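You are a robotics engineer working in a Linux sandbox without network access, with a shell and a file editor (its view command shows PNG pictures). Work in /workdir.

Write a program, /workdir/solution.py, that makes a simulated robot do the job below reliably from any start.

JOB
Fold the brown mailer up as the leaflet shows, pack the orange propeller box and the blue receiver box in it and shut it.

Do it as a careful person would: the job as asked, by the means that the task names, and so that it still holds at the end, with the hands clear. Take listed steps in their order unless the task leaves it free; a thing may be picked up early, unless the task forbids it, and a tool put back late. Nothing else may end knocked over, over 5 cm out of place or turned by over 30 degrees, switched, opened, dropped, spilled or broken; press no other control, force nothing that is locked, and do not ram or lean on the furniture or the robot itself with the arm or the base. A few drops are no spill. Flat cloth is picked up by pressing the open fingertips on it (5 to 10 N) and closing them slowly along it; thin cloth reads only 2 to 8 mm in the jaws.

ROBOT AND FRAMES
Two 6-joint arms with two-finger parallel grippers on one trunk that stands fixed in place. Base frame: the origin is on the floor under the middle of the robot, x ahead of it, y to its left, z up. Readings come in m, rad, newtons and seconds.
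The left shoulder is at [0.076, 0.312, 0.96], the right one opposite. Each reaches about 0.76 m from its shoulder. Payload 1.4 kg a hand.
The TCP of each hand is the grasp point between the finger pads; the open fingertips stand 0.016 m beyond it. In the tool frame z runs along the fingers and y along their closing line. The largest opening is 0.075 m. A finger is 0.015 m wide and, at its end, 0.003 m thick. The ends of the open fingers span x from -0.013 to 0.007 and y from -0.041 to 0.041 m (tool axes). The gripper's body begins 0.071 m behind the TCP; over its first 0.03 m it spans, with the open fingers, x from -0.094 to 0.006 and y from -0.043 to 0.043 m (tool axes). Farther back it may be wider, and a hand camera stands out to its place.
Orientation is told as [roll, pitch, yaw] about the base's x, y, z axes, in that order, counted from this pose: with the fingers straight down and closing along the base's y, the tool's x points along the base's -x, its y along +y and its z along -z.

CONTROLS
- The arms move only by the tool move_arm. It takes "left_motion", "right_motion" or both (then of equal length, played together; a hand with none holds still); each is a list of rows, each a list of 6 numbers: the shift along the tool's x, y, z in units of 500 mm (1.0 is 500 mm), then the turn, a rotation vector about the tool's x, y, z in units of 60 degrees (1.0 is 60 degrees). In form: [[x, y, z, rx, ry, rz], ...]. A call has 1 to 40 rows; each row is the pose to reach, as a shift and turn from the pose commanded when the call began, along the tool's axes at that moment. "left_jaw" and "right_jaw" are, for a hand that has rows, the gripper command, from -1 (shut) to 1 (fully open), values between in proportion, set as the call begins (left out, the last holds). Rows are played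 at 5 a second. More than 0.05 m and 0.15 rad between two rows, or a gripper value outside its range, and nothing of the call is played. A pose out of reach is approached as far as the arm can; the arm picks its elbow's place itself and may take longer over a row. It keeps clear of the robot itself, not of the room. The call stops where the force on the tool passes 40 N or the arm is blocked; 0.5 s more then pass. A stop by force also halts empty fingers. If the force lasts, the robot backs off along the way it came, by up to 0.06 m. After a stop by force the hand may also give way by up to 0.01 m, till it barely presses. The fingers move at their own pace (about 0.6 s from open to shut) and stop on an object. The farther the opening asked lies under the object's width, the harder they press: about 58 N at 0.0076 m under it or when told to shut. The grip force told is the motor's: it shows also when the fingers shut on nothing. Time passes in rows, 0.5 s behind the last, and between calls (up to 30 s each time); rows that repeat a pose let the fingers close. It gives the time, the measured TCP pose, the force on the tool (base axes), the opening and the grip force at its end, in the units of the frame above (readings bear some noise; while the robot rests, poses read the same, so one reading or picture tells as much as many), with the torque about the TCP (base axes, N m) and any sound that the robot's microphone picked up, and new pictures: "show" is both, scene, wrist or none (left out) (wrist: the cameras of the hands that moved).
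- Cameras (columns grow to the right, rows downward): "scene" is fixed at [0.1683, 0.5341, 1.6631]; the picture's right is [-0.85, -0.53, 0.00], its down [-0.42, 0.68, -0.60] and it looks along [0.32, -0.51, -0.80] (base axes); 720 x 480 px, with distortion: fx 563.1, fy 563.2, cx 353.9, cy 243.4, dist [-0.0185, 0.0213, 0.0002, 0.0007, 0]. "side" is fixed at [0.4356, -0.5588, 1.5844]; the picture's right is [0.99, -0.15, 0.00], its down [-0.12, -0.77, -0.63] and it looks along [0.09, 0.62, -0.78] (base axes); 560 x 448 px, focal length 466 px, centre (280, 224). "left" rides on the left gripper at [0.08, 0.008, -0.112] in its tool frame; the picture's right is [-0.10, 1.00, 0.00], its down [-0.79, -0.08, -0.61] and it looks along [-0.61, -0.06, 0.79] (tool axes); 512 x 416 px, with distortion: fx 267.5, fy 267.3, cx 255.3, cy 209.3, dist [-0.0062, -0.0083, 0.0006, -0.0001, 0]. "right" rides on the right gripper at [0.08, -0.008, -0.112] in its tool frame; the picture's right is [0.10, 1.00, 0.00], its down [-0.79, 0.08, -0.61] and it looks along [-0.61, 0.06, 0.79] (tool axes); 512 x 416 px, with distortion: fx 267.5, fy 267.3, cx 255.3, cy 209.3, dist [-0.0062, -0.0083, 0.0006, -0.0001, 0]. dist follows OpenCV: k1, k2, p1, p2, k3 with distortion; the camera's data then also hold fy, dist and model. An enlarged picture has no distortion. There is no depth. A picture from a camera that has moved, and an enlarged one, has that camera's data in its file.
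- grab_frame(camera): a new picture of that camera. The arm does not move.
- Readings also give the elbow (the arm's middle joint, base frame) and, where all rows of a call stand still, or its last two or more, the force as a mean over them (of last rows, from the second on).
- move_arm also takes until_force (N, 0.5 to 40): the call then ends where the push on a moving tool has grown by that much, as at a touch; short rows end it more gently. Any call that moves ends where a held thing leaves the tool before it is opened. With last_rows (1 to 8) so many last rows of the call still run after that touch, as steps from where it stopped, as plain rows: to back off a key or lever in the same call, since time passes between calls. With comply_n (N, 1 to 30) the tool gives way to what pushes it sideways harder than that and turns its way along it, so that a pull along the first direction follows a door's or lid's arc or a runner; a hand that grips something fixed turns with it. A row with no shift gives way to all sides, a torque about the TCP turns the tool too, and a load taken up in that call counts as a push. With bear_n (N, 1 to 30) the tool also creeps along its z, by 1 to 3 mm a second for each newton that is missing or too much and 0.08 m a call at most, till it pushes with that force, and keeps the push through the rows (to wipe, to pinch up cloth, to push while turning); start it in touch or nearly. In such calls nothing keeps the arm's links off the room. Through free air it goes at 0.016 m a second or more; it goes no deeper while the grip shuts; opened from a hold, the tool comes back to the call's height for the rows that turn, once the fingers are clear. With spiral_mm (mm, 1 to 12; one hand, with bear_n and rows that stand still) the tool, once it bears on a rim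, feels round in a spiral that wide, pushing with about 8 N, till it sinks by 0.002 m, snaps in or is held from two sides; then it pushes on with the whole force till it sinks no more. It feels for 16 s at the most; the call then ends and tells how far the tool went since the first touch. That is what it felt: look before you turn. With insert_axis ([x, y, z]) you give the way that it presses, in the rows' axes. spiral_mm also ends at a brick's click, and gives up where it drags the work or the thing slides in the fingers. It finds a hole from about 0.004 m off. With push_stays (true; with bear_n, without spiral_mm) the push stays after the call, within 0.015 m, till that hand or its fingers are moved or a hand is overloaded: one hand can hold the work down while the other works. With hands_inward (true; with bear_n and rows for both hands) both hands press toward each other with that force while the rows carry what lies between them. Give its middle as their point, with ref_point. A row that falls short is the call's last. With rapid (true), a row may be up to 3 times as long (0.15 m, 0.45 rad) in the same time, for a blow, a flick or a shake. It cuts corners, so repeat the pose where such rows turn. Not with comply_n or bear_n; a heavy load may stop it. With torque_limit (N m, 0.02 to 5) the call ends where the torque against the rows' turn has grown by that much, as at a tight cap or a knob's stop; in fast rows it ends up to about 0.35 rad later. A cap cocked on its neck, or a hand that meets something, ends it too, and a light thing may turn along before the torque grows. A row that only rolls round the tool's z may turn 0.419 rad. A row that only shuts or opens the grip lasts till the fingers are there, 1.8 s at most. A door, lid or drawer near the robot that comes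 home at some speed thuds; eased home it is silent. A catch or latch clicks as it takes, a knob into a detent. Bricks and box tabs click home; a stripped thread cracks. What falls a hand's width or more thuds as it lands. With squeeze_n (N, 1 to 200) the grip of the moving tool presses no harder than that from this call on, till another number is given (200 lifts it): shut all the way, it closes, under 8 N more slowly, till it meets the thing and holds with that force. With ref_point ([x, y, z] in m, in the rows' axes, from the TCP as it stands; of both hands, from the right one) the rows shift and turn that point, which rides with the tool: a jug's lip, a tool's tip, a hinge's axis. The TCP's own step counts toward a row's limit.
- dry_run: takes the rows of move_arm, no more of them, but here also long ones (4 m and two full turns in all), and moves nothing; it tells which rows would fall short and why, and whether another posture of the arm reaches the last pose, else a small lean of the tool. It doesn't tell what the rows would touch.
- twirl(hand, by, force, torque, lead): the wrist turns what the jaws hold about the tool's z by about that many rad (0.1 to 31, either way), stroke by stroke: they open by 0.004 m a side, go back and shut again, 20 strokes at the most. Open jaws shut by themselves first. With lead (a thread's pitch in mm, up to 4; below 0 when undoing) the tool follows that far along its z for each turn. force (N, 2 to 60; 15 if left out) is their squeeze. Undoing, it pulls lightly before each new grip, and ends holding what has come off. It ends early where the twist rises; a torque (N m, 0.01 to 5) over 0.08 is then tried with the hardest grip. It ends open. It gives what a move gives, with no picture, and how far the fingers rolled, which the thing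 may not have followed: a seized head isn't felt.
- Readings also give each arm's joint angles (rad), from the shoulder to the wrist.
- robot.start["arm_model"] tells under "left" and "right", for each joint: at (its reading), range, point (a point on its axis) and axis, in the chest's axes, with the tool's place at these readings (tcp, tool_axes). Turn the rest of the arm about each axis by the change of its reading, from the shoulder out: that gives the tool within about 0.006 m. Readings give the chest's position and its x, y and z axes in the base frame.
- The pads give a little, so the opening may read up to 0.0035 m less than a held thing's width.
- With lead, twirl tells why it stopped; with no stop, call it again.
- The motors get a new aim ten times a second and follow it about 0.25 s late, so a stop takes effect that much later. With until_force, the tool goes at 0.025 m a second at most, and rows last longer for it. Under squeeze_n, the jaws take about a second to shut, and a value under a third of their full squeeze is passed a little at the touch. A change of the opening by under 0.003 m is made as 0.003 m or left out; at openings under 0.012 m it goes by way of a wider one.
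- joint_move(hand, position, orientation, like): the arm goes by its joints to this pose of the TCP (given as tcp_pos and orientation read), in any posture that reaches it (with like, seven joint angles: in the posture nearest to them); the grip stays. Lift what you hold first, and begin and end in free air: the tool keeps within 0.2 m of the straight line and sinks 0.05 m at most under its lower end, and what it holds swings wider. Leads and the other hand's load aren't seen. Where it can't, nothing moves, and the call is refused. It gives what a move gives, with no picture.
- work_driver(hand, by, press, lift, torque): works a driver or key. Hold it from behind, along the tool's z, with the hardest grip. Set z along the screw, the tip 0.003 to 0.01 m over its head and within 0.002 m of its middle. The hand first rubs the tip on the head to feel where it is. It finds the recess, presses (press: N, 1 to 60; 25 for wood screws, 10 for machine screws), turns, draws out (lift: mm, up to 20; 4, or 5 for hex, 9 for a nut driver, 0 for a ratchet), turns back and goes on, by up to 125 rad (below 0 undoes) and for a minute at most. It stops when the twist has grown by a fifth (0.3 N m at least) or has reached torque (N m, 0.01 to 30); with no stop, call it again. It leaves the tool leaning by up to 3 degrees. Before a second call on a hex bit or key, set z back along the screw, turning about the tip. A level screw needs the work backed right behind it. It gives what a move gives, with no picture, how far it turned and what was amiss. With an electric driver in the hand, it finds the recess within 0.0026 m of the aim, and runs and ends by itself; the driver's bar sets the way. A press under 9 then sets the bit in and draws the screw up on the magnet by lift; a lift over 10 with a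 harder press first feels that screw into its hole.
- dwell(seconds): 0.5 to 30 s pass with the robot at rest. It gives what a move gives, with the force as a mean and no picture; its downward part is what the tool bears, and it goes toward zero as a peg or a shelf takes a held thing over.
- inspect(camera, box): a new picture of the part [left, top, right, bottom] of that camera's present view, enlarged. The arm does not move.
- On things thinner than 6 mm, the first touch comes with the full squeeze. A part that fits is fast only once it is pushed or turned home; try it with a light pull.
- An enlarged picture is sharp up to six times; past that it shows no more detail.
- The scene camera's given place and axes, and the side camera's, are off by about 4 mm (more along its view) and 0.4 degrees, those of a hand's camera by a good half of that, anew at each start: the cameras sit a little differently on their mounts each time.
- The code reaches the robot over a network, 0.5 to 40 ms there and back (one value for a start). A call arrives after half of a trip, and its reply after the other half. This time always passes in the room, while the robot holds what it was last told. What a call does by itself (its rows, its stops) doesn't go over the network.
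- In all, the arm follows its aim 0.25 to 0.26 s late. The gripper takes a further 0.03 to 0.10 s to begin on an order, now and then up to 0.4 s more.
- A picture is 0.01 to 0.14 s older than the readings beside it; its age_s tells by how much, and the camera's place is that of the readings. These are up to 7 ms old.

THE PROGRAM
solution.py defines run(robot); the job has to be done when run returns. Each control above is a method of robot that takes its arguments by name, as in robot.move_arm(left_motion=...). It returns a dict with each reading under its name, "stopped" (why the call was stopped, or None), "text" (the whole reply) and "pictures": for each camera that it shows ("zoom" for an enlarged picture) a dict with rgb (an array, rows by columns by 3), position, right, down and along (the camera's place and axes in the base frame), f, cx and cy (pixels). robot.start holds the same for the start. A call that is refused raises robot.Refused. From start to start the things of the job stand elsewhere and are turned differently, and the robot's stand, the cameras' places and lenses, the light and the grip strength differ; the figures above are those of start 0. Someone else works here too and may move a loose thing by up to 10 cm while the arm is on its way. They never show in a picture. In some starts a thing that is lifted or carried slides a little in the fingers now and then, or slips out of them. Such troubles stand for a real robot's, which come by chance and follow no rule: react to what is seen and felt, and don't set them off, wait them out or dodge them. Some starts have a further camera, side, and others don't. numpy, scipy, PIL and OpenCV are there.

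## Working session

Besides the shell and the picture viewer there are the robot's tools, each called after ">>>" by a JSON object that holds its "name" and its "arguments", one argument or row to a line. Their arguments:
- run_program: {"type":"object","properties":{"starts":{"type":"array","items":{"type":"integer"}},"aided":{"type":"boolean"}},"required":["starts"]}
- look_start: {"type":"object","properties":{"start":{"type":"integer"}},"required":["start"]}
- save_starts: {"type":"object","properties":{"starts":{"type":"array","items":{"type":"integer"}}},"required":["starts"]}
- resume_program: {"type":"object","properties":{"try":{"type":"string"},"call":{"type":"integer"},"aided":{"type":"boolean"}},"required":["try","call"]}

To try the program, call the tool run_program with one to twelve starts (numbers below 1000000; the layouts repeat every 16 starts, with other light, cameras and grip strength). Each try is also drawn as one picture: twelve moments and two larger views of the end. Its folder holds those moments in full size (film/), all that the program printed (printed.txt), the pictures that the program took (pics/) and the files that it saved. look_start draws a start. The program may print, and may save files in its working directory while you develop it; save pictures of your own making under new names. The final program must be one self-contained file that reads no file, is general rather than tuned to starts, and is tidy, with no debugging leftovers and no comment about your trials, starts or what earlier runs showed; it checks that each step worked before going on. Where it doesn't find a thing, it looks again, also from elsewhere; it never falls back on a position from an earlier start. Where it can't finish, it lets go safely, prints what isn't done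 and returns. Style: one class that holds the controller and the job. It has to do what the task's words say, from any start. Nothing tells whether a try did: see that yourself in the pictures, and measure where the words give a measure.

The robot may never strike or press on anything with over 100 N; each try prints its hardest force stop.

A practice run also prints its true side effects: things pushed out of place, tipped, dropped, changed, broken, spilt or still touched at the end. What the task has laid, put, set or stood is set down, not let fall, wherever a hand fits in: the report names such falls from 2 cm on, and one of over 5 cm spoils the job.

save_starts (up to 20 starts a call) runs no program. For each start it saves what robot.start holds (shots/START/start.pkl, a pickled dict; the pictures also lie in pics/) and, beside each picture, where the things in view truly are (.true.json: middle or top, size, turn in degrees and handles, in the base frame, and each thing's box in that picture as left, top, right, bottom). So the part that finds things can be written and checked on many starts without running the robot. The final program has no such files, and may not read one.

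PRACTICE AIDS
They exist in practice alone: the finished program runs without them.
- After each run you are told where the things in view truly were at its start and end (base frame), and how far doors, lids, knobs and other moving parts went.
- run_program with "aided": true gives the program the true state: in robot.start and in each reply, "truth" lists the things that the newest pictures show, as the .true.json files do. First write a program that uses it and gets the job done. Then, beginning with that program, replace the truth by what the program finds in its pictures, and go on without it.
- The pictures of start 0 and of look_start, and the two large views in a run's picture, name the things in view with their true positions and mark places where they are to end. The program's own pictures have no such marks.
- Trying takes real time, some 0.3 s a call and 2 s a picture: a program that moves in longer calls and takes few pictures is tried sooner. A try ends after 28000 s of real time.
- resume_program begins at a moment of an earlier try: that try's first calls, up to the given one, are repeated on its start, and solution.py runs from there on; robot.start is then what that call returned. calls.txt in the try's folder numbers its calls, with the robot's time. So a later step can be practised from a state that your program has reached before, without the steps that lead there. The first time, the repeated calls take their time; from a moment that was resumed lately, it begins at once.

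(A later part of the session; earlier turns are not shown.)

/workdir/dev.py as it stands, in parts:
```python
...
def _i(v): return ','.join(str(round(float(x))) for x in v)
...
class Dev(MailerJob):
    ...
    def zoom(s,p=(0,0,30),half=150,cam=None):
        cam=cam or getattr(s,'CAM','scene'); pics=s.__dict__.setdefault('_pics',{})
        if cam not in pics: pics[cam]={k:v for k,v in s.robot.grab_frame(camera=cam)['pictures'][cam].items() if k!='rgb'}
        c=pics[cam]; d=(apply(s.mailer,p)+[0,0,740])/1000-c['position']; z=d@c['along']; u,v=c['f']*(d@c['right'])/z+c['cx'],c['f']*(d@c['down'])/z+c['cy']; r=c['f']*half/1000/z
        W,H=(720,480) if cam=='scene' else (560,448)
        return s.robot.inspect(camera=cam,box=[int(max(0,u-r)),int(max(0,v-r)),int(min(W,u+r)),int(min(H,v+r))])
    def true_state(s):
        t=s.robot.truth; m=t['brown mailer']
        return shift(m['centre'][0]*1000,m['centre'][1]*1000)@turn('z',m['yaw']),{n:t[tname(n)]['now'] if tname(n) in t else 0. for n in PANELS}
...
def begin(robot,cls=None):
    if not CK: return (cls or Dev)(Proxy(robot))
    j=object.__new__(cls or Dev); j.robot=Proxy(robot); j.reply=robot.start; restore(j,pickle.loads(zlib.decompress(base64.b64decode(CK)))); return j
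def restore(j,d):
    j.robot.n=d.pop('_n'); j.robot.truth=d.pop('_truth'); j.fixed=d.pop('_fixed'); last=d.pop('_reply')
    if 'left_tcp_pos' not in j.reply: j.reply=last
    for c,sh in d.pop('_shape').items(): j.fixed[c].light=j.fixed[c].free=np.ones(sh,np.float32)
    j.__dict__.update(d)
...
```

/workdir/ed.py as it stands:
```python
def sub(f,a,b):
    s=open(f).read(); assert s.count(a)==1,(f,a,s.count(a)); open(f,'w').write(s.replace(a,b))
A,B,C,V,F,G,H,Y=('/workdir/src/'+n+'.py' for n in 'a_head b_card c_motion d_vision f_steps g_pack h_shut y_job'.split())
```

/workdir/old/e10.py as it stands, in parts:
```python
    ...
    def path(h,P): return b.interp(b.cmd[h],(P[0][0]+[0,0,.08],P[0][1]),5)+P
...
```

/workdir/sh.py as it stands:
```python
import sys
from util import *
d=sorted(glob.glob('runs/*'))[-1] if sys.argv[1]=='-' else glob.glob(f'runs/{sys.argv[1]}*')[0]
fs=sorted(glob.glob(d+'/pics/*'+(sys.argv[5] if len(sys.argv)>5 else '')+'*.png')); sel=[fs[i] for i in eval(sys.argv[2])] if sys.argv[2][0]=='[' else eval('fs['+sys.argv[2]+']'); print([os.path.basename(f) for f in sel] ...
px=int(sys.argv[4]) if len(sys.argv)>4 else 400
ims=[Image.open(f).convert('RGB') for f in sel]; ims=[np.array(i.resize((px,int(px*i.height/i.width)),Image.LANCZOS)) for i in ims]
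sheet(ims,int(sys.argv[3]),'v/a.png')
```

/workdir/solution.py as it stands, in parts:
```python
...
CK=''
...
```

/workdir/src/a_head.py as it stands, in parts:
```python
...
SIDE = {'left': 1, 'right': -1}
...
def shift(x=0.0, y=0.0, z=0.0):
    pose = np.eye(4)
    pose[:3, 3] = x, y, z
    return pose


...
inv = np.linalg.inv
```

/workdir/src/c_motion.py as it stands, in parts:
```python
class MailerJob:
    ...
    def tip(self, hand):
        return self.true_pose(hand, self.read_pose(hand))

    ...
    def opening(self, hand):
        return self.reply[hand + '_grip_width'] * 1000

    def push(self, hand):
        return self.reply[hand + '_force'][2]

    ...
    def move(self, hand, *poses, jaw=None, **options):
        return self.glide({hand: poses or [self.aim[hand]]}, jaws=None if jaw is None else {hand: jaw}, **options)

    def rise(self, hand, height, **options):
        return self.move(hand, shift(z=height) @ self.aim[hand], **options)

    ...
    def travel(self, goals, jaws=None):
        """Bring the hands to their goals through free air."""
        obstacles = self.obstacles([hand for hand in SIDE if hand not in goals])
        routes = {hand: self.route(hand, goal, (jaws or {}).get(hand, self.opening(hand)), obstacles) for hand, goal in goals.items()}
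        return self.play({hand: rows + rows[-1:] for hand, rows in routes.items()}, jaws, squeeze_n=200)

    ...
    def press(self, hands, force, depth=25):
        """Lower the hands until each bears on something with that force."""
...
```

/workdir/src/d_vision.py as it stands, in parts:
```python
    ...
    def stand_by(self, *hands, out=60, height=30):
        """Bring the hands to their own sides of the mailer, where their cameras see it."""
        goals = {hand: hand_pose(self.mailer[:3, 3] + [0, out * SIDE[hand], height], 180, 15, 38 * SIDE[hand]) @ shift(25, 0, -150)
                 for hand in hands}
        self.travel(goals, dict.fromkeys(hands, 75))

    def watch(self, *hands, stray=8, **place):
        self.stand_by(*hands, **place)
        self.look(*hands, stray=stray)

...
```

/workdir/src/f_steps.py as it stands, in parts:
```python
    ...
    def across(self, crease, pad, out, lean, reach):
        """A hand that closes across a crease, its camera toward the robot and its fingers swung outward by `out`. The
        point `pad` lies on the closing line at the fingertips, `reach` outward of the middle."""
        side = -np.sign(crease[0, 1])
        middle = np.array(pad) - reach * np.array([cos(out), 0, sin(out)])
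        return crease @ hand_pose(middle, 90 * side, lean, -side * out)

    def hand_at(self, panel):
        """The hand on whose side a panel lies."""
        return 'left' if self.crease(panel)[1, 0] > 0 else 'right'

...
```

```bash
cd /workdir && for s in 1 2 4; do echo == $s; cut -c1-150 runs/070_start$s/printed.txt | sed -n '/CK prepare/,$p' | head -32; done; grep -n -A12 straddle runs/06[0-4]*/printed.txt | cut -c1-170 | head -40
```

```text
== 1
CK prepare 125 t 230.4
143 loosened l -27,-73,12 e -2,2,9 F 3,2,18 w 48 | 5 | 2,0,0,0
167 loosened l -27,-79,16 e -2,-4,12 F 0,3,18 w 52 | 29 | 2,2,0,0
188 in l -22,-102,6 e 2,-18,0 F 2,-17,31 w 24 | 8 | 2,2,0,0
190 58 l -23,-73,31 e 2,-12,-7 F 0,-3,-2 w 24 | 44 | 2,2,0,0
193 front on l -22,-4,32 e 2,-8,-2 F 0,-5,7 w 24 r 0,34,2 e -2,-8,11 F 2,5,13 w 0 | 147,-18 | 2,2,0,0
204 look eici 0.63 [-2.5 -2.6] 0 
208 look ici 0.68 [-2.4 -2.8] 0 
222 loosened r -2,223,10 e -2,-5,5 F 1,-4,19 w 39 | 4 | 2,7,0,0
244 loosened r 0,234,15 e 0,7,10 F 4,0,18 w 47 | 32 | 1,4,0,0
264 straddle r -1,104,97 e -1,3,0 F -1,1,0 w 40 | 23,55,12 | 2,3,0,0
278 gripped r -1,109,76 e -1,1,2 F 0,0,6 w 1 | 0,90,3 | 2,4,0,0
FAR 279 right [  1.2 -30.8  -1.3] [ 3. -9. 14.]
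280 96 r 2,80,127 e 2,31,-1 F -2,9,14 w 1 | 65,20,2 | 2,5,0,0
282 left r -1,53,129 e -1,3,0 F 0,0,1 w 1 | 31,36,3 | 2,-54,0,10
284 124 r 0,16,120 e 0,-1,0 F 3,3,-1 w 1 | 31,50,3 | 3,-82,0,6
286 back on r -1,-4,94 e -1,2,1 F 1,1,2 w 1 | 26,73,3 | 0,-104,-1,9
293 look ei 0.26 [-2.7 27.7] -1 {'front': 7, 'back': 85, 'lid': -90, 'tuck': -45, 'left back ear': -9, 'right back ear': -14}
295 look ei 0.43 [-1.7 -1.5] 0 {'back': 42, 'lid': -72, 'tuck': 46, 'left back ear': -16, 'left wing': -4, 'right back ear': -12}
299 look ici 0.38 [-0.9 -1.7] 0 {'back': 48, 'lid': -80, 'tuck': 41, 'left back ear': -16, 'right back ear': -11}
307 look ii 0.47 [-2.2 -2.5] 0 {'back': 51, 'lid': -83, 'tuck': 40, 'left back ear': -17, 'right back ear': -10, 'right wing': -4}
311 straddle r -1,99,98 e -1,-2,2 F 0,0,3 w 40 | 3,107,11 | 2,4,0,0
327 gripped r 1,106,71 e 1,-2,2 F -1,-1,6 w 0 | 0,98,14 | 2,4,0,0
329 96 r 0,50,122 e 0,2,-1 F -2,0,0 w 0 | 35,85,12 | 2,4,0,0
331 left r 0,50,122 e 0,2,-1 F -2,0,0 w 0 | 18,57,12 | 5,-87,1,0
333 124 r 0,16,115 e 0,1,0 F 2,2,0 w 0 | 20,72,12 | 5,-87,1,0
335 back on r 1,-5,89 e 1,0,1 F 0,1,1 w 0 | 18,81,13 | -1,-102,-6,0
342 look ei 0.13 [ 2.5 72.8] 3 {'back': 108, 'lid': -72, 'tuck': 45, 'left back ear': -16, 'right back ear': -15}
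344 look ei 0.28 [31.8 -1.5] 0 {'back': 68, 'lid': -105, 'tuck': 98, 'left back ear': -5, 'right back ear': -15}
UNFINISHED the mailer is not to be seen
{'front': 88, 'back': 16, 'lid': 52, 'tuck': 13, 'Lfront ear': -9, 'Rfront ear': -11}
== 2
CK prepare 112 t 202.2
134 loosened l -26,-72,9 e -1,2,10 F 1,2,12 w 26 | 11 | -1,-7,0,0
FAR 135 left [-0.4 15.5 13.4] [ 1. -0.  9.]
154 in l -23,-91,8 e 0,-7,1 F 2,-6,6 w 24 | 11 | 0,0,1,0
156 58 l -23,-78,29 e 2,-17,-9 F 1,-7,0 w 24 | 36 | -1,0,1,0
159 front on l -22,-5,33 e 1,-9,-1 F 1,-5,4 w 24 r 1,35,3 e 0,-4,8 F 1,5,13 w 0 | 144,-11 | -1,0,1,0
192 loosened r -1,228,14 e -1,2,8 F 3,-4,17 w 46 | 12 | -1,3,1,0
214 straddle r 0,105,97 e 0,4,1 F 2,2,1 w 40 | 16,63,14 | -1,2,0,0
230 gripped r 0,110,76 e 0,2,4 F -2,0,9 w 1 | 0,90,3 | -1,3,0,0
FAR 231 right [  0.2 -26.7   1. ] [ 3. -8. 15.]
232 96 r 1,76,129 e 1,27,1 F -2,8,15 w 1 | 72,13,2 | -1,4,0,0
234 left r 0,52,129 e 0,3,0 F -1,0,0 w 1 | 36,33,3 | 0,-55,1,8
236 124 r 0,16,120 e 0,0,-1 F 1,2,-1 w 1 | 37,47,3 | -1,-81,1,3
238 back on r -1,-3,94 e -1,2,1 F 1,1,2 w 1 | 27,74,3 | -2,-104,0,10
247 look eici 0.29 [-0.2  0.2] 1 {'back': 61, 'lid': -81, 'left back ear': -22, 'left wing': 8, 'right back ear': -25, 'right wing': -10}
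251 look eici 0.37 [ 0.9 -1.1] 0 {'back': 42, 'lid': -69, 'tuck': -30, 'left back ear': -13, 'left wing': -4, 'right back ear': -19, 'right wing': -6}
264 look eici 0.35 [-0.1 -1.1] 0 {'back': 43, 'lid': -70, 'tuck': -29, 'left back ear': -12, 'left wing': -8, 'right back ear': -16, 'right wing': -7}
268 look eici 0.35 [ 0.1 -1.1] 0 {'back': 44, 'lid': -71, 'tuck': -30, 'left back ear': -12, 'left wing': -6, 'right back ear': -17, 'right wing': -7}
UNFINISHED the mailer is not to be seen
{'front': 86, 'back': 27, 'lid': 36, 'tuck': 10}
== 4
CK prepare 116 t 219.9
137 loosened l -26,-73,13 e -1,0,13 F 3,2,18 w 46 | 9 | -3,4,0,0
143 look eci 0.74 [ 2.5 -4.8] 0 
154 look eci 0.75 [ 1.9 -4.6] 0 
157 in l -22,-94,7 e 1,-10,1 F 4,-8,10 w 24 | 9 | -2,5,0,0
159 58 l -23,-75,31 e 3,-14,-7 F -2,-3,-1 w 24 | 42 | -2,5,0,0
162 front on l -23,-4,34 e 1,-8,0 F 0,-5,5 w 24 r 1,35,4 e -1,-6,10 F 1,6,12 w 0 | 145,-13 | -2,5,0,0
173 look eici 0.73 [ 2. -5.] 0 
177 look ici 0.70 [ 2. -5.] 0 
193 loosened r -1,224,11 e -1,-3,7 F 2,-3,20 w 47 | 6 | -3,8,0,0
199 look ici 0.69 [ 2.5 -5.1] 0 
216 loosened r 0,233,15 e 0,6,10 F 0,-2,18 w 48 | 34 | -2,6,0,0
222 look ici 0.71 [ 1.7 -5. ] 0 
231 look ici 0.70 [ 2.4 -4.6] 0 
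235 straddle r 1,106,98 e 1,5,1 F 1,1,0 w 40 | 15,64,15 | -2,6,0,0
244 gripped r 0,109,83 e 0,1,3 F 1,1,5 w 1 | 0,90,3 | -2,7,0,0
FAR 245 right [ -2.  -28.2  -0.7] [ 2. -8. 10.]
246 96 r 2,79,134 e 2,28,-1 F -2,9,10 w 1 | 67,17,1 | -2,8,0,0
248 left r 0,53,135 e 0,3,0 F 0,0,-1 w 1 | 33,35,2 | -3,-52,1,9
250 124 r -1,17,127 e -1,0,1 F 2,1,0 w 1 | 33,49,3 | -2,-77,0,5
252 back on r -1,-3,101 e -1,3,2 F 2,2,1 w 1 | 26,74,3 | -5,-99,0,8
261 look eici 0.12 [-1.4 12.1] 6 {'front': -10, 'back': 52, 'lid': -57, 'tuck': -16, 'left back ear': -29, 'right back ear': -24, 'right wing': -9}
265 look eici 0.48 [ 1.9 -4.9] 0 {'back': 60, 'lid': -71, 'tuck': -34, 'left back ear': -26, 'right back ear': -16, 'right wing': 5}
282 look eici 0.40 [-4.2 -2.6] 0 {'back': 61, 'lid': -73, 'tuck': -34, 'left back ear': -25, 'left wing': -4, 'right back ear': -10, 'right wing': 5}
CK raise_walls 282 t 457.2
{'front': 87, 'back': 25, 'lid': 40, 'tuck': 9, 'Lfront ear': -6, 'Rfront ear': -7}
```

```bash
cd /workdir && ls; ls runs/070_start2 runs/070_start2/pics | head -120; cat off.py; cat util.py
```

```text
cal.pkl
cal1.py
cal2.py
cal3.py
calc.py
dev.py
ed.py
fit.py
geo.py
lib0.py
lib1.py
mk.py
off.py
old
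p.sh
pics
rp.py
runs
sh.py
shots
solution.py
src
start0
t.py
util.py
v
vp.py
vt.py
vt1.py
vt2.py
vt3.py
vt4.py
x.py
x1.py
x2.py
x3.py
runs/070_start2:
cal_54.pkl
calls.txt
ck_prepare.pkl
film
film.png
look_102.pkl
look_112.pkl
look_140.pkl
look_151.pkl
look_170.pkl
look_174.pkl
look_198.pkl
look_210.pkl
look_247.pkl
look_251.pkl
look_264.pkl
look_268.pkl
look_92.pkl
pics
printed.txt
solution.py

runs/070_start2/pics:
000_left.json
000_left.png
000_right.json
000_right.png
000_scene.json
000_scene.png
000_side.json
000_side.png
002_scene.json
002_scene.png
003_right.json
003_right.png
004_left.json
004_left.png
005_side.json
005_side.png
009_left.json
009_left.png
010_zoom.json
010_zoom.png
012_left.json
012_left.png
013_zoom.json
013_zoom.png
016_left.json
016_left.png
018_left.json
018_left.png
019_zoom.json
019_zoom.png
022_left.json
022_left.png
025_left.json
025_left.png
027_left.json
027_left.png
030_left.json
030_left.png
032_left.json
032_left.png
035_left.json
035_left.png
037_left.json
037_left.png
041_right.json
041_right.png
044_right.json
044_right.png
046_right.json
046_right.png
049_right.json
049_right.png
051_right.json
051_right.png
054_right.json
054_right.png
057_right.json
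057_right.png
059_right.json
059_right.png
062_right.json
062_right.png
064_right.json
064_right.png
067_right.json
067_right.png
070_scene.json
070_scene.png
071_right.json
071_right.png
072_left.json
072_left.png
073_side.json
073_side.png
075_scene.json
075_scene.png
076_right.json
076_right.png
077_left.json
077_left.png
078_side.json
078_side.png
081_right.json
081_right.png
088_scene.json
088_scene.png
089_zoom.json
089_zoom.png
091_zoom.json
091_zoom.png
096_scene.json
096_scene.png
097_right.json
097_right.png
098_left.json
098_left.png
import glob,pickle,sys
exec(''.join(open(f).read() for f in sorted(glob.glob('/workdir/src/*.py')) if not f.endswith('z_run.py'))+'\n'+open('/workdir/calc.py').read()+"CK=''\n"+open('/workdir/dev.py').read())
class Stub:
    Refused=Exception
    def __init__(s,i): s.start=pickle.load(open(f'/workdir/shots/{i}/start.pkl','rb'))
def drawj(j,clouds,ang,c=(0,0,100),half=240,px=400):
    T=pframes(ang); out=[]
    for V in (np.array([[1,0,0],[0,1,0]]),np.array([[1,0,0],[0,0,1]]),np.array([[0,1,0],[0,0,1]])):
        im=np.full((px,px,3),255,np.uint8); f=lambda P:(((P-c)@V.T)*[1,-1]*px/2/half+px/2).astype(np.int32)
        for P,col in zip(clouds,((0,0,255),(255,0,0),(0,160,0))):
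            for u in f(apply(inv(j.mailer),P)): cv2.circle(im,tuple(map(int,u)),0,col,-1)
        for n in PANELS: cv2.polylines(im,[f(apply(T[n],PANELS[n][3]))],True,(0,90,150),1,cv2.LINE_AA)
        out.append(im)
    return np.hstack(out)
def report(j,tag,ang,**hands):
    P={h:cloud(j,h,T,w) for h,(T,w) in hands.items()}
    print(tag,*[f"{h[0]}: slack {j.joints_for(h,hands[h][0])[1]:.2f} shelf {shelfgap(P[h]):.0f} z {P[h][len(_F)*2:,2].min():.0f} {cardgap(j,P[h],ang)}" for h in P],*(['gap',round(cKDTree(P['left']).query(P['right'])[0].min())] if len(P)>1 else []))
    return list(P.values())
class Off(Dev):
    """ideal robot, no physics"""
    def play(s,paths,jaws=None,**o):
        n=max(map(len,paths.values())); w={h:(jaws or {}).get(h,s.opening(h)) for h in SIDE}; lo=dict(gap=999,shelf=999,slack=9); s.robot.n+=1
        for i in sorted({*range(0,n,2),n-1}):
            T={h:paths[h][min(i,len(paths[h])-1)] if h in paths else s.aim[h] for h in SIDE}
            P={h:cloud(s,h,T[h],w[h]) for h in SIDE}
            lo['gap']=min(lo['gap'],cKDTree(P['left']).query(P['right'][::2],distance_upper_bound=40)[0].min())
            for h in paths: lo['shelf']=min(lo['shelf'],shelfgap(P[h])); lo['slack']=min(lo['slack'],s.joints_for(h,T[h])[1])
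        if lo['gap']<14 or lo['shelf']<6 or lo['slack']<.04:
            import traceback; print('WARN',[f'{f.name}:{f.lineno}' for f in traceback.extract_stack()[-5:-1]],list(paths),{k:round(float(v),2) for k,v in lo.items()})
        for h in paths: s.aim[h]=paths[h][-1]; s.reply[h+'_grip_width']=w[h]/1000
        return True
    def tip(s,h): return s.aim[h] if hasattr(s,'aim') else MailerJob.tip(s,h)
    def press(s,*a,**k): return True
    def say(s,*a,**k): pass
    def cheat(s,*a,**k): pass
    def resync(s,h): pass
    def check(s,n): pass
def offjob(run=None,ck=None,i=2):
    st=Stub(i); st.dwell=lambda **k:None; j=Off(Proxy(st)); j.reply=dict(j.reply)
    if run:
        d=pickle.load(open(glob.glob(f'/workdir/runs/{run}*/ck_{ck}.pkl')[0],'rb')); j.reply={}; restore(j,d)
    return j
import json,pickle,numpy as np,cv2,glob,os
from PIL import Image
def loadpic(path):
    d=json.load(open(path[:-4]+'.json'))
    d={k:(np.array(v) if isinstance(v,list) else v) for k,v in d.items()}
    d['rgb']=np.array(Image.open(path).convert('RGB'))
    return d
def project(p,P):
    d=np.asarray(P,float)-p['position']
    z=d@p['along']; x=d@p['right']/z; y=d@p['down']/z
    if 'dist' in p:
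        k1,k2,p1,p2,k3=p['dist']; r2=x*x+y*y; s=1+k1*r2+k2*r2*r2+k3*r2**3
        x,y=x*s+2*p1*x*y+p2*(r2+2*x*x), y*s+p1*(r2+2*y*y)+2*p2*x*y
    return np.stack([p['f']*x+p['cx'],p.get('fy',p['f'])*y+p['cy']],-1)
def ortho(p,o,yaw,xr,yr,res,z=0.742):
    xs=np.arange(xr[0],xr[1],res); ys=np.arange(yr[1],yr[0],-res)
    X,Y=np.meshgrid(xs,ys); c,s=np.cos(yaw),np.sin(yaw)
    P=np.stack([o[0]+c*X-s*Y,o[1]+s*X+c*Y,np.full_like(X,z)],-1)
    uv=project(p,P).astype(np.float32)
    return cv2.remap(p['rgb'],uv[...,0],uv[...,1],cv2.INTER_CUBIC)
def truth(i):
    th={}
    for f in glob.glob(f'shots/{i}/pics/*.true.json'):
        for t in json.load(open(f))['things']: th[t['name']]=t
    return th
def sheet(ims,cols,path,scale=1):
    ims=[Image.open(i).convert('RGB') if isinstance(i,str) else Image.fromarray(i) for i in ims]
    if scale!=1: ims=[i.resize((int(i.width*scale),int(i.height*scale)),Image.LANCZOS) for i in ims]
    w=max(i.width for i in ims); h=max(i.height for i in ims)
    W=Image.new('RGB',(w*cols,h*((len(ims)+cols-1)//cols)))
    for j,i in enumerate(ims): W.paste(i,(j%cols*w,j//cols*h))
    W.save(path)
```

```bash
cd /workdir && ls runs/070_start2/pics | tail -70 | tr '\n' ' '; grep -n "def fold_back" -A42 old/src_064/f_steps.py; python sh.py 070_start2 "-20:-8" 4 340 zoom
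```

```text
195_right.json 195_right.png 196_zoom.json 196_zoom.png 197_zoom.json 197_zoom.png 199_right.json 199_right.png 200_zoom.json 200_zoom.png 201_zoom.json 201_zoom.png 221_zoom.json 221_zoom.png 225_right.json 225_right.png 226_zoom.json 226_zoom.png 227_zoom.json 227_zoom.png 238_right.json 238_right.png 239_zoom.json 239_zoom.png 240_zoom.json 240_zoom.png 244_zoom.json 244_zoom.png 261_zoom.json 261_zoom.png 263_zoom.json 263_zoom.png 266_zoom.json 266_zoom.png 268_zoom.json 268_zoom.png 270_zoom.json 270_zoom.png 277_left.json 277_left.png 278_right.json 278_right.png 279_zoom.json 279_zoom.png 280_zoom.json 280_zoom.png 281_left.json 281_left.png 282_right.json 282_right.png 283_zoom.json 283_zoom.png 284_zoom.json 284_zoom.png 296_left.json 296_left.png 297_right.json 297_right.png 298_zoom.json 298_zoom.png 299_zoom.json 299_zoom.png 300_left.json 300_left.png 301_right.json 301_right.png 302_zoom.json 302_zoom.png 303_zoom.json 303_zoom.png 137:    def fold_back(self):
138-        hand, crease = self.hand_at('back'), self.crease('back')
139-        holder = self.across(crease, [-37, 0, CARD], 31, 12, 0)
140-        self.hold(OTHER[hand], holder)
141-
142-        def under(angle, radius):
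143-            return self.ramp(crease, angle, radius, 0, np.interp(angle, [3, 20, 45, 70], [-24, -28, -22, -4]),
144-                             np.interp(angle, [3, 15, 50], [8, 12, 20]), 40)
145-
146-        def holding(angle, grip, back=0):
147-            hinge = np.array([57 * cos(angle), 0, 57 * sin(angle) + CARD / 2])
148-            return self.across(crease, hinge + grip * np.array([sin(back), 0, cos(back)]), -back, 12, 0)
149-
150-        def leading(angle):
151-            lead, sink = np.interp(angle, [0, 60, 100, 138], [0, 11, 14, 3]), np.interp(angle, [85, 100], [0, 3])
152-            return shift(*-lead * crease[:3, 0]) @ holding(angle, grip - sink, np.interp(angle, [50, 90, 104, 130], [0, 14, 14, 0]))
153-
154-        self.travel({hand: under(2.6, 221)}, {hand: 40})
155-        angles = [*range(3, 21, 2), *range(22, 71, 4)]
156-        self.move(hand, *[under(angle, np.interp(angle, [3, 10, 70], [208, 206, 204])) for angle in angles],
157-                  self.across(crease, [70, 0, 96], -2, 12, 20), pace=10)
158-        self.move(hand, holding(0, 88), jaw=0, rest=5)
159-        self.press([hand], 6)
160-        grip = self.tip(hand)[2, 3] - CARD / 2
161-        self.move(hand, *map(leading, range(0, 97, 4)), pace=6)
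162-        away = self.across(crease, [-84, 0, 80], 31, 12, 0)
163-        self.move(OTHER[hand], away, shift(*crease[:3, 0] * -100) @ away)
164-        self.move(hand, *map(leading, range(100, 163, 4)), pace=6)
165-        self.say('back on','l',['back','lid','left back ear'],())
166-        self.robot.dwell(seconds=12)
167-        self.move(hand, *[holding(angle, grip, (148 - angle) / 3) for angle in range(148, 91, -4)], pace=6)
168-        self.move(hand, jaw=45, rest=3)
169-        self.move(hand, self.aim[hand] @ shift(z=-95))
170-        self.say('back off','',['back','lid','left back ear'],())
171-
172-    def steer(self, goal):
173-        """Take the front wall between the fingers and draw the mailer to a pose."""
174-        grips = [(hand, hand_pose([30 * side, -51 - 45 * cos(self.fold['front']), 34], 90 - 90 * side, lean))
175-                 for hand in SIDE for side in (1, -1) for lean in (0, 15, 30)]
176-        for _ in range(5):
177-            if not self.off_place(goal):
178-                return
179-            for share in (1, 0.6, 0.3):
['201_zoom.png', '221_zoom.png', '226_zoom.png', '227_zoom.png', '239_zoom.png', '240_zoom.png', '244_zoom.png', '261_zoom.png', '263_zoom.png', '266_zoom.png', '268_zoom.png', '270_zoom.png']
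```

View /workdir/v/a.png

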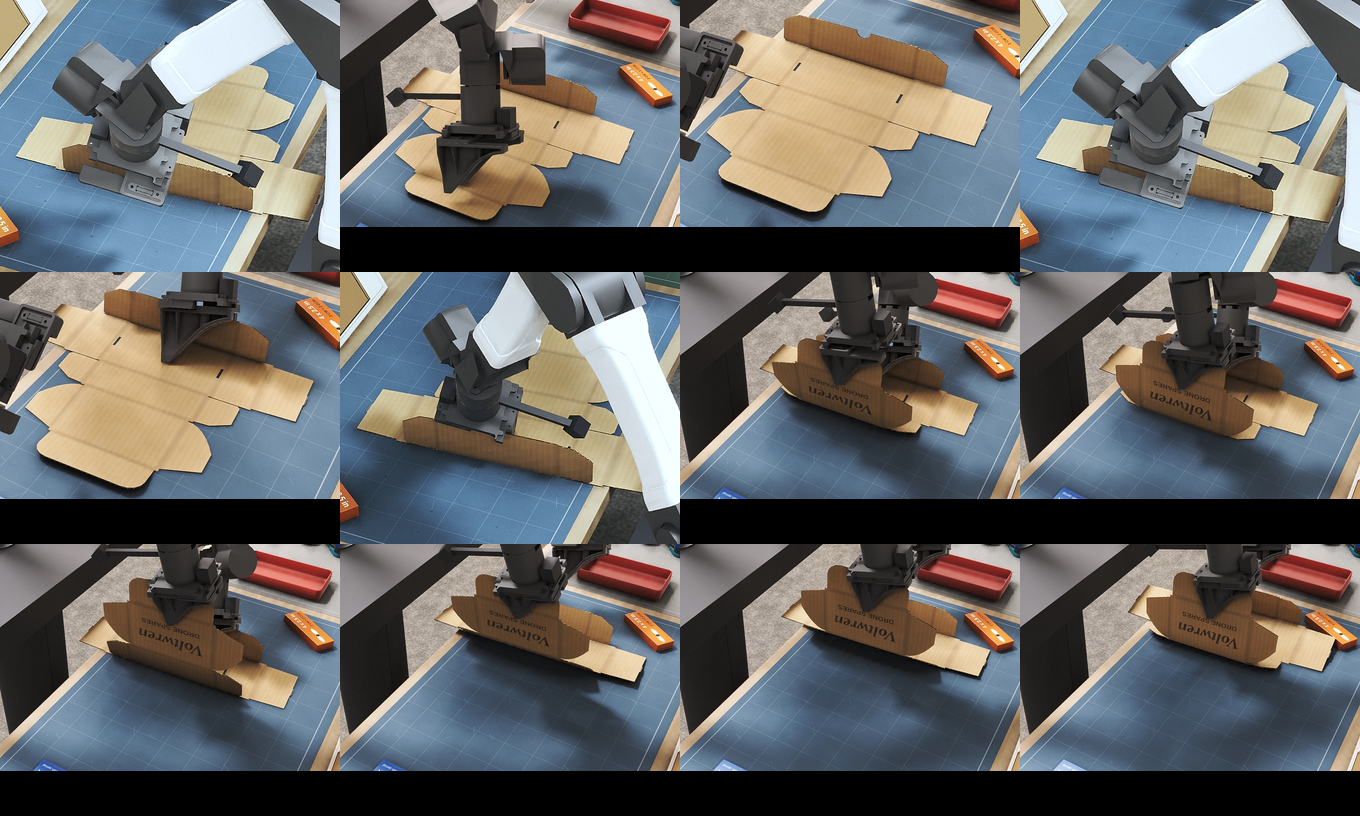

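```bash
cd /workdir && cut -c1-150 runs/070_start3/printed.txt | sed -n '/CK prepare/,$p' | head -32; grep -h loosened runs/06[7-9]*/printed.txt | cut -c1-120; sed -n '125,140p' runs/070_start3/calls.txt | cut -c1-200
```

```text
CK prepare 123 t 226.7
140 loosened r -24,-74,14 e 1,1,8 F -1,4,20 w 50 | 8 | -1,0,0,0
STOP 159 stopped in row 4 (right hand): the force on the tool passed its limit at 42 N (the readings are from after the stop); the commanded pose is n
160 in r -21,-105,8 e 0,0,0 F 0,-3,7 w 24 | 8 | -1,1,0,0
STOP 161 stopped in row 4 (right hand): the force on the tool passed its limit at 44 N (the readings are from after the stop); the commanded pose is n
162 58 r -21,-104,8 e 0,0,0 F 1,-2,8 w 24 | 8 | -1,1,0,0
165 front on l 3,34,4 e 4,-7,12 F 0,1,0 w 0 r -24,3,34 e -3,-2,0 F -1,-1,0 w 24 | 35,0 | 8,85,-6,0
176 look eici 0.08 [  2.1 -56. ] 3 {'front': 172, 'left front ear': -24, 'right front ear': -20}
180 look eici 0.65 [ 0.9 -1.3] 0 {'left front ear': -17}
195 look ici 0.64 [ 1.  -1.8] 0 {'left front ear': -15}
198 in r -23,-90,8 e -3,-6,1 F -1,-11,18 w 25 | 16 | -1,1,0,0
200 58 r -22,-65,36 e -4,-5,-2 F 0,-1,-3 w 24 | 52 | -1,1,0,0
203 front on l 5,28,2 e 7,-14,18 F -1,5,11 w 0 r -24,-4,33 e -3,-8,-1 F 1,-4,4 w 25 | 145,-13 | -1,1,0,0
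226 loosened l 11,232,2 e 11,3,7 F -4,3,25 w 0 | 0 | 0,-13,0,0
FAR 227 left [ -0.1 -21.7   4.2] [-5. -6. 16.]
241 loosened l 10,233,2 e 10,4,7 F -4,3,26 w 0 | 0 | 0,-14,-1,0
FAR 242 left [ -0.8 -22.9   4.5] [-4. -6. 14.]
256 loosened l 8,232,2 e 8,3,7 F -5,4,27 w 43 | 0 | -2,-4,-1,0
270 loosened l 7,231,2 e 7,3,7 F -4,3,24 w 44 | 0 | -2,-3,0,0
UNFINISHED the tuck flap lies flat
{'front': 86, 'Lfront ear': -6, 'Rfront ear': -6}
125 231.8 s move_arm
126 232.5 s move_arm
127 233.2 s move_arm
128 240.2 s move_arm
129 240.9 s move_arm
130 241.6 s move_arm
131 242.6 s move_arm
132 243.3 s move_arm
133 244.0 s move_arm
134 244.8 s move_arm
135 245.5 s move_arm
136 246.2 s move_arm
137 246.9 s move_arm
138 248.2 s move_arm
139 248.2 s grab_frame
140 248.2 s inspect
```

```bash
cd /workdir && cat > mk.py <<'E'
import sys,glob,base64,zlib,pickle,os
a=sys.argv[1:]
s=''.join(open(f).read() for f in sorted(glob.glob('src/*.py')) if a and not f.endswith('z_run.py') or not a)
if a:
    ck={}
    for run,name in zip(a[1::2],a[2::2]):
        for d in sorted(glob.glob(f'runs/{run}*')):
            if os.path.exists(f'{d}/ck_{name}.pkl'):
                b=open(f'{d}/ck_{name}.pkl','rb').read(); o=pickle.loads(b)
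                t=[float(l.split()[1]) for l in open(f'{d}/calls.txt') if l.split()[0]==str(o['_n'])]
                ck[t[0] if t else o['_reply']['time_s']]=base64.b64encode(zlib.compress(b)).decode(); print('try',os.path.basename(d),'call',o['_n'],t)
    s+='\n'+f'CK={ck!r}\n'+open('dev.py').read()+open(a[0]).read()
open('solution.py','w').write(s); compile(s,'s','exec')
E
python - <<'E'
from ed import *
D='/workdir/dev.py'
sub(D,"pickle.loads(zlib.decompress(base64.b64decode(CK)))); return j","pickle.loads(zlib.decompress(base64.b64decode(CK[min(CK,key=lambda t:abs(t-robot.start.get('time_s',t)))])))); return j")
E
head -c 300 calc.py; echo; sed -n '120,124p' runs/070_start3/calls.txt; head -3 runs/069_start2/calls.txt; head -5 runs/069_start2/printed.txt; grep -n "'left_tcp_pos' not in" dev.py
```

```text
CAL={(2, 'left'): {'off': [-0.011542, -0.007269, 0.000135, 0.046503, -0.048635, 0.033497], 'tp': [0.003535, 0.001142, -0.001154], 'tr': [-0.003504, -0.00065, -0.033433], 'bp': [0.012366, 0.004792, -0.001821], 'br': [0.008159, -0.009732, 0.003412], 'sag': [-0.0, 0.00098, 0.001123, 0.005844, 0.004043,
120 226.7 s grab_frame
121 226.8 s grab_frame
122 226.8 s inspect
123 226.8 s inspect
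124 231.1 s move_arm
1 3.1 s move_arm
2 3.1 s grab_frame
3 3.2 s grab_frame
109 press r 15 True z 3.0 aim -0.2 F 18 w 74.9
111 press r 25 True z 2.1 aim -2.9 F 26 w 66.5
126 look ici 0.56 [-0.5 -0.4] 0 
137 press l 14 True z 1.0 aim -13.2 F 12 w 0.0
140 start l [ 2.5 28.7  1. ] e [ 2.5 -7.3 14.2] F [-1.  4. 12.] w 0.0 r [ -18.  -105.9    9.6] e [2.3 0.3 0.6] F [-1. -1.  3.] w 24.3 [-0.0] [ 3. -7.] 0 0
122:    if 'left_tcp_pos' not in j.reply: j.reply=last
```

```bash
cd /workdir && python - <<'E'
from ed import *
D='/workdir/dev.py'
sub(D,"j.reply=robot.start; restore(j,pickle.loads(zlib.decompress(base64.b64decode(CK[min(CK,key=lambda t:abs(t-robot.start.get('time_s',t)))])))); return j","j.reply=robot.dwell(seconds=.5); restore(j,pickle.loads(zlib.decompress(base64.b64decode(CK[min(CK,key=lambda t:abs(t+.6-j.reply['time_s']))])))); j.robot.n+=1; return j")
E
cat > x4.py <<'E'
def tell(j,tag,hand,crease,panel,pic=True):
    if pic: j.zoom((0,0,0),200)
    T=inv(crease)@j.tip(hand); A=inv(crease)@j.aim[hand]; w=j.opening(hand); y=T[:3,1]*np.sign(T[0,1]); ya=A[:3,1]*np.sign(A[0,1])
    M,f=j.true_state(); D=(inv(crease)@M@inv(j.mailer)@crease)
    print(tag,'in',_i((T[:3,3]-y*w/2)),'out %.1f %.1f'%tuple((T[:3,3]+y*w/2)[::2]),'tilt %.1f/%.1f'%(np.degrees(y[2]),np.degrees(ya[2])),'e',_i(T[:3,3]-A[:3,3]),'F',_i(crease[:3,:3].T@j.reply[hand+'_force']),'w%.1f g%.0f'%(w,j.reply[hand+'_finger_force']),'| %.0f'%f[panel],'sh %.1f'%D[0,3])
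def loosen(j,panel,along,length,lean,F=25,sq=12,t0=-.8):
    hand, crease, width = j.hand_at(panel), j.crease(panel), 75
    j.travel({hand: j.across(crease, [length + 5.5, along, 6], t0, lean, width / 2)}, {hand: width})
    tell(j,'air',hand,crease,panel)
    j.press([hand], F)
    tell(j,'down',hand,crease,panel,0)
    j.move(hand, jaw=0, rest=7, squeeze_n=sq)
    tell(j,'shut',hand,crease,panel)
    width, depth = j.opening(hand), j.aim[hand][2, 3] + 1.5
    inner = (inv(crease) @ j.tip(hand))[0, 3] - width / 2
    for out in np.arange(3, 37, 3):
        if j.opening(hand) < length - 4: break
        j.move(hand, j.across(crease, [inner, along, depth], out, lean, -width / 2), pace=6, rest=0, squeeze_n=sq)
        depth -= np.clip((F+2 - j.push(hand)) / 4, -1, 2)
        if out%6==0 or j.opening(hand)<length-4: tell(j,out,hand,crease,panel)
    else: j.robot.dwell(seconds=4)
    j.move(hand, shift(z=2) @ j.tip(hand), jaw=75, rest=4, squeeze_n=200)
    j.rise(hand, 40, rest=0)
    j.zoom((0,0,0),200); print('rest',panel,round(j.true_state()[1][panel]))
def run(robot):
    j=begin(robot); j.QUIET=1
    j.stand_by(*SIDE,out=190)
    loosen(j,'tuck',0,52.8,15)
    j.watch(*SIDE,out=100)
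    loosen(j,'front',-25,57.2,15)
E
python mk.py x4.py 070 prepare
```

```text
try 070_start1 call 125 [230.5]
try 070_start2 call 112 [202.4]
try 070_start3 call 123 [226.8]
try 070_start4 call 116 [220.0]
```

>>> {"name": "resume_program", "arguments": {
  "try": "070_start3",
  "call": 123,
  "aided": true
}}

```text
start 3: the program ran to its end; ended at 286 s after 66 calls; force stops 1, the hardest at 40 N; side effects: none; picture: runs/071_start3/film.png
truly, at the start (base frame, m): brown mailer middle [0.299, 0.006, 0.741], turned -110.0 degrees; orange propeller box middle [0.519, 0.227, 0.748], turned 118.0 degrees; brown mailer inside top [0.302, 0.005, 0.742], turned -110.0 degrees; blue receiver box middle [0.321, -0.282, 0.748], turned 29.0 degrees; scrap tray middle [0.369, 0.495, 0.755], turned -90.0 degrees; gold thumb nut middle [0.359, 0.696, 0.768], turned -90.0 degrees; arm middle [0.305, 0.705, 0.763], turned -140.0 degrees; brown mailer right back ear middle [0.336, -0.119, 0.741], turned to 0.0 degrees (shut 90.0, open 0.0); brown mailer right outer wall middle [0.26, -0.102, 0.741], turned to -0.0 degrees (shut 90.0, open 0.0); brown mailer right wall top middle [0.25, -0.131, 0.741], turned to -0.0 degrees (shut 90.0, open 0.0); arm middle [0.412, 0.705, 0.763], turned -40.0 degrees; brown mailer right inner wall middle [0.24, -0.159, 0.741], turned to -0.0 degrees (shut 90.0, open 0.0); brown mailer right lid wing middle [0.415, -0.14, 0.741], turned to 0.0 degrees (shut 90.0, open 0.0); brown mailer back wall middle [0.374, -0.021, 0.741], turned to -0.0 degrees (shut 90.0, open 0.0); top deck middle [0.359, 0.75, 0.766], turned -90.0 degrees; brown mailer right front ear middle [0.19, -0.067, 0.741], turned to -0.0 degrees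 (shut 90.0, open 0.0)
truly, at the end (base frame, m): brown mailer middle [0.348, -0.038, 0.741], turned -1.0 degrees; orange propeller box middle [0.499, 0.318, 0.748], turned 118.0 degrees; brown mailer inside top [0.348, -0.034, 0.742], turned -1.0 degrees; blue receiver box middle [0.321, -0.282, 0.748], turned 29.0 degrees; brown mailer front wall middle [0.347, -0.117, 0.746], turned to 10.5 degrees (shut 90.0, open 0.0); brown mailer left front ear middle [0.242, -0.114, 0.746], turned to 0.1 degrees (shut 90.0, open 0.0); brown mailer left outer wall middle [0.234, -0.036, 0.741], turned to 0.2 degrees (shut 90.0, open 0.0); brown mailer right front ear middle [0.453, -0.117, 0.746], turned to 0.2 degrees (shut 90.0, open 0.0); brown mailer left wall top middle [0.203, -0.036, 0.741], turned to 0.1 degrees (shut 90.0, open 0.0); brown mailer left lid wing middle [0.252, 0.122, 0.741], turned to 0.2 degrees (shut 90.0, open 0.0); brown mailer back wall middle [0.35, 0.042, 0.741], turned to -0.5 degrees (shut 90.0, open 0.0); brown mailer lid middle [0.351, 0.12, 0.741], turned to 0.3 degrees (shut 90.0, open 0.0); brown mailer tuck flap middle [0.352, 0.195, 0.741], turned to 0.4 degrees (shut 90.0, open 0.0); brown mailer right outer wall middle [0.463, -0.04, 0.741], turned to 0.2 degrees (shut 90.0, open 0.0); brown mailer left inner wall middle [0.173, -0.035, 0.742], turned to -0.0 degrees (shut 90.0, open 0.0); brown mailer left back ear middle [0.244, 0.041, 0.741], turned to 0.2 degrees (shut 90.0, open 0.0)
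truly, parts that move: brown mailer right back ear turns from 90 (shut) to 0 (open) degrees: 0 at the start, 0 to 0.2 on the way, 0.2 at the end; brown mailer right outer wall turns from 90 (shut) to 0 (open) degrees: -0 at the start, -0 to 0.2 on the way, 0.2 at the end; brown mailer right wall top turns from 90 (shut) to 0 (open) degrees: -0 at the start, -0.1 to -0 on the way, 0 at the end; brown mailer right inner wall turns from 90 (shut) to 0 (open) degrees: -0 at the start, -0 to 0.2 on the way, 0.1 at the end; brown mailer right lid wing turns from 90 (shut) to 0 (open) degrees: 0 at the start, 0 to 0.3 on the way, 0.3 at the end; brown mailer back wall turns from 90 (shut) to 0 (open) degrees: -0 at the start, -1.1 to -0 on the way, -0.5 at the end; brown mailer right front ear turns from 90 (shut) to 0 (open) degrees: -0 at the start, -0 to 0.2 on the way, 0.2 at the end; brown mailer left inner wall turns from 90 (shut) to 0 (open) degrees: -0 at the start, -0 to -0 on the way, -0 at the end
air in -17,-1,7 out 57.7 5.5 tilt -1.1/-0.8 e -1,-1,0 F 1,0,1 w75.1 g0 | 0 sh 1.7
down in -16,0,2 out 58.7 0.8 tilt -0.9/-0.8 e 0,0,6 F -1,3,29 w75.1 g0 | 0 sh 1.7
STOP 133 stopped in row 1 (left hand): the force on the tool passed its limit at 40 N (the readings are from after the stop); the commanded pose is now the mea
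shut in -15,-1,4 out 57.2 2.7 tilt -0.9/-0.9 e 0,0,0 F 0,1,4 w72.2 g0 | 0 sh 3.7
6 in -16,0,3 out 55.5 10.1 tilt 5.3/6.0 e -1,-1,0 F 2,1,9 w71.8 g0 | 0 sh 3.7
12 in -16,0,3 out 54.6 17.4 tilt 11.6/11.9 e -1,0,4 F 2,2,18 w71.8 g0 | 0 sh 3.7
18 in -15,-1,3 out 53.0 25.1 tilt 17.9/17.7 e 0,-1,7 F 0,2,25 w71.4 g0 | 0 sh 3.7
24 in -15,0,3 out 50.0 32.1 tilt 23.7/23.3 e 0,-1,8 F -4,2,25 w71.4 g0 | 0 sh 3.7
30 in -14,1,2 out 47.0 38.5 tilt 29.4/28.6 e 0,0,9 F -6,1,24 w71.4 g0 | 0 sh 3.7
36 in -14,1,2 out 42.8 45.2 tilt 34.6/33.7 e 0,0,10 F -7,1,25 w71.4 g0 | 0 sh 3.7
rest tuck 0
air in -12,-25,5 out 62.9 4.2 tilt -0.5/-0.8 e 0,0,-2 F 1,1,3 w74.7 g0 | 0 sh -2.1
down in -11,-26,3 out 63.2 2.0 tilt -0.7/-0.8 e 1,0,5 F 5,-4,25 w74.7 g0 | 0 sh -2.1
shut in -7,-25,3 out 58.3 1.8 tilt -1.0/-0.8 e 1,0,5 F 2,-3,27 w65.1 g11 | 0 sh 0.9
6 in -7,-25,3 out 57.5 9.3 tilt 5.5/6.0 e 0,0,6 F 4,-1,24 w65.1 g11 | 8 sh 0.9
12 in -7,-25,3 out 56.1 16.4 tilt 11.6/11.9 e -1,0,7 F 2,-2,23 w64.8 g10 | 15 sh 0.9
18 in -6,-25,3 out 55.2 22.4 tilt 17.5/17.7 e 0,0,8 F -1,-1,25 w64.4 g11 | 22 sh 0.9
24 in -5,-25,2 out 52.7 28.2 tilt 23.7/23.3 e 1,0,8 F -4,-1,22 w62.9 g8 | 30 sh 0.9
30 in 4,-25,4 out 49.5 31.9 tilt 30.2/28.6 e 5,0,11 F -6,0,21 w53.6 g3 | 34 sh 0.9
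33 in 5,-25,4 out 47.7 34.1 tilt 32.9/31.2 e 6,0,12 F -4,0,20 w52.2 g11 | 36 sh 0.9
rest front 10
```

>>> {"name": "resume_program", "arguments": {
  "try": "070_start2",
  "call": 112,
  "aided": true
}}

```text
start 2: the program ran to its end; ended at 266 s after 63 calls; force stops 0; side effects: none; picture: runs/072_start2/film.png
truly, at the start (base frame, m): brown mailer middle [0.392, -0.06, 0.741], turned -84.0 degrees; orange propeller box middle [0.579, 0.179, 0.748], turned 143.0 degrees; brown mailer inside top [0.396, -0.06, 0.742], turned -84.0 degrees; blue receiver box middle [0.53, -0.328, 0.748], turned -76.0 degrees; arm middle [0.406, 0.555, 0.763], turned -140.0 degrees; gold thumb nut middle [0.459, 0.546, 0.768], turned -90.0 degrees; top deck middle [0.459, 0.6, 0.766], turned -90.0 degrees; carbon bottom plate middle [0.459, 0.6, 0.754], turned -90.0 degrees; scrap tray middle [0.469, 0.345, 0.755], turned -90.0 degrees; arm middle [0.512, 0.555, 0.763], turned -40.0 degrees; arm middle [0.406, 0.645, 0.763], turned 140.0 degrees; gold thumb nut middle [0.459, 0.654, 0.768], turned -90.0 degrees; quadcopter motor middle [0.334, -0.57, 0.754], turned 30.0 degrees; quadcopter motor middle [0.334, -0.635, 0.754], turned -50.0 degrees; yellow flight battery middle [0.409, -0.565, 0.75], turned -78.0 degrees; arm middle [0.512, 0.645, 0.763], turned 40.0 degrees
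truly, at the end (base frame, m): brown mailer middle [0.402, -0.021, 0.741], turned -177.0 degrees; orange propeller box middle [0.579, 0.179, 0.748], turned 143.0 degrees; brown mailer inside top [0.402, -0.025, 0.742], turned -177.0 degrees; blue receiver box middle [0.372, -0.378, 0.748], turned -180.0 degrees; brown mailer front wall middle [0.398, 0.058, 0.745], turned to 8.9 degrees (shut 90.0, open 0.0); brown mailer left front ear middle [0.503, 0.062, 0.745], turned to 0.4 degrees (shut 90.0, open 0.0); brown mailer left outer wall middle [0.516, -0.015, 0.741], turned to 0.1 degrees (shut 90.0, open 0.0); brown mailer right front ear middle [0.292, 0.051, 0.745], turned to 0.1 degrees (shut 90.0, open 0.0); brown mailer left wall top middle [0.547, -0.013, 0.741], turned to -0.1 degrees (shut 90.0, open 0.0); brown mailer right lid wing middle [0.311, -0.185, 0.741], turned to 0.2 degrees (shut 90.0, open 0.0); brown mailer back wall middle [0.406, -0.1, 0.741], turned to -0.4 degrees (shut 90.0, open 0.0); brown mailer tuck flap middle [0.414, -0.253, 0.747], turned to 13.6 degrees (shut 90.0, open 0.0); brown mailer right outer wall middle [0.287, -0.027, 0.741], turned to 0.0 degrees (shut 90.0, open 0.0); brown mailer lid middle [0.41, -0.178, 0.741], turned to -0.1 degrees (shut 90.0, open 0.0); brown mailer left inner wall middle [0.577, -0.012, 0.741], turned to 0.1 degrees (shut 90.0, open 0.0); brown mailer left back ear middle [0.511, -0.093, 0.741], turned to 0.2 degrees (shut 90.0, open 0.0)
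truly, parts that move: brown mailer right inner wall turns from 90 (shut) to 0 (open) degrees: -0 at the start, -0 to -0 on the way, -0 at the end; brown mailer right front ear turns from 90 (shut) to 0 (open) degrees: -0 at the start, -0 to 0.1 on the way, 0.1 at the end; brown mailer right wall top turns from 90 (shut) to 0 (open) degrees: -0 at the start, -0 to -0 on the way, 0 at the end; brown mailer right outer wall turns from 90 (shut) to 0 (open) degrees: -0 at the start, -0 to 0.2 on the way, 0 at the end; brown mailer left inner wall turns from 90 (shut) to 0 (open) degrees: -0 at the start, -0 to 0.1 on the way, 0.1 at the end; brown mailer right back ear turns from 90 (shut) to 0 (open) degrees: 0 at the start, 0 to 0.2 on the way, 0.2 at the end; brown mailer left wall top turns from 90 (shut) to 0 (open) degrees: -0 at the start, -0.1 to -0 on the way, -0.1 at the end; brown mailer left back ear turns from 90 (shut) to 0 (open) degrees: 0 at the start, 0 to 0.3 on the way, 0.2 at the end
air in -17,2,8 out 57.4 6.1 tilt -1.1/-0.8 e -1,2,0 F 0,1,1 w74.9 g0 | 0 sh 1.3
down in -17,0,2 out 58.3 0.7 tilt -1.0/-0.8 e 0,0,8 F 0,-3,26 w74.9 g0 | 0 sh 1.3
shut in -13,0,2 out 55.3 0.6 tilt -1.0/-0.8 e 0,0,7 F 1,-4,27 w68.8 g8 | 0 sh 3.4
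6 in -14,0,2 out 54.2 8.1 tilt 5.1/6.0 e 0,0,8 F 3,-4,24 w68.0 g14 | 9 sh 3.4
12 in -14,1,2 out 52.6 15.7 tilt 11.6/11.9 e -1,0,9 F 2,-4,28 w67.6 g11 | 17 sh 3.4
18 in -11,1,2 out 51.1 22.8 tilt 18.1/17.7 e 1,0,9 F -2,-3,26 w65.7 g11 | 27 sh 3.4
24 in -10,1,2 out 48.1 28.9 tilt 23.9/23.3 e 1,1,10 F -4,-2,26 w63.8 g8 | 34 sh 3.4
30 in 1,2,4 out 31.8 22.3 tilt 29.2/28.6 e 0,2,6 F -5,-1,14 w35.7 g0 | 14 sh 7.4
rest tuck 14
146 look eici 0.53 [-0.2 -0.1] 0 {'tuck': -14}
air in -13,-24,8 out 62.1 7.1 tilt -0.9/-0.8 e -1,1,1 F 0,0,0 w74.9 g0 | 0 sh -0.1
down in -11,-23,0 out 63.4 -0.7 tilt -0.7/-0.8 e 1,1,12 F 3,3,25 w74.9 g0 | 0 sh -0.1
shut in -8,-23,0 out 60.1 -0.7 tilt -0.7/-0.8 e 1,1,12 F 3,3,24 w68.4 g12 | 0 sh 1.9
6 in -9,-23,0 out 58.3 6.6 tilt 5.3/6.0 e -1,2,12 F 5,3,22 w68.0 g11 | 8 sh 1.8
12 in -9,-23,0 out 56.9 13.8 tilt 11.3/11.9 e -1,2,14 F 2,3,24 w67.6 g9 | 15 sh 1.8
18 in -7,-24,0 out 56.1 20.8 tilt 17.7/17.7 e 0,1,15 F -1,0,25 w66.5 g11 | 23 sh 1.8
24 in -6,-24,1 out 52.8 27.5 tilt 23.8/23.3 e 1,1,17 F -1,2,22 w64.2 g7 | 31 sh 1.8
30 in 7,-27,2 out 37.7 20.3 tilt 29.7/28.6 e 1,-2,14 F -5,0,14 w35.3 g0 | 8 sh 2.9
rest front 9
```

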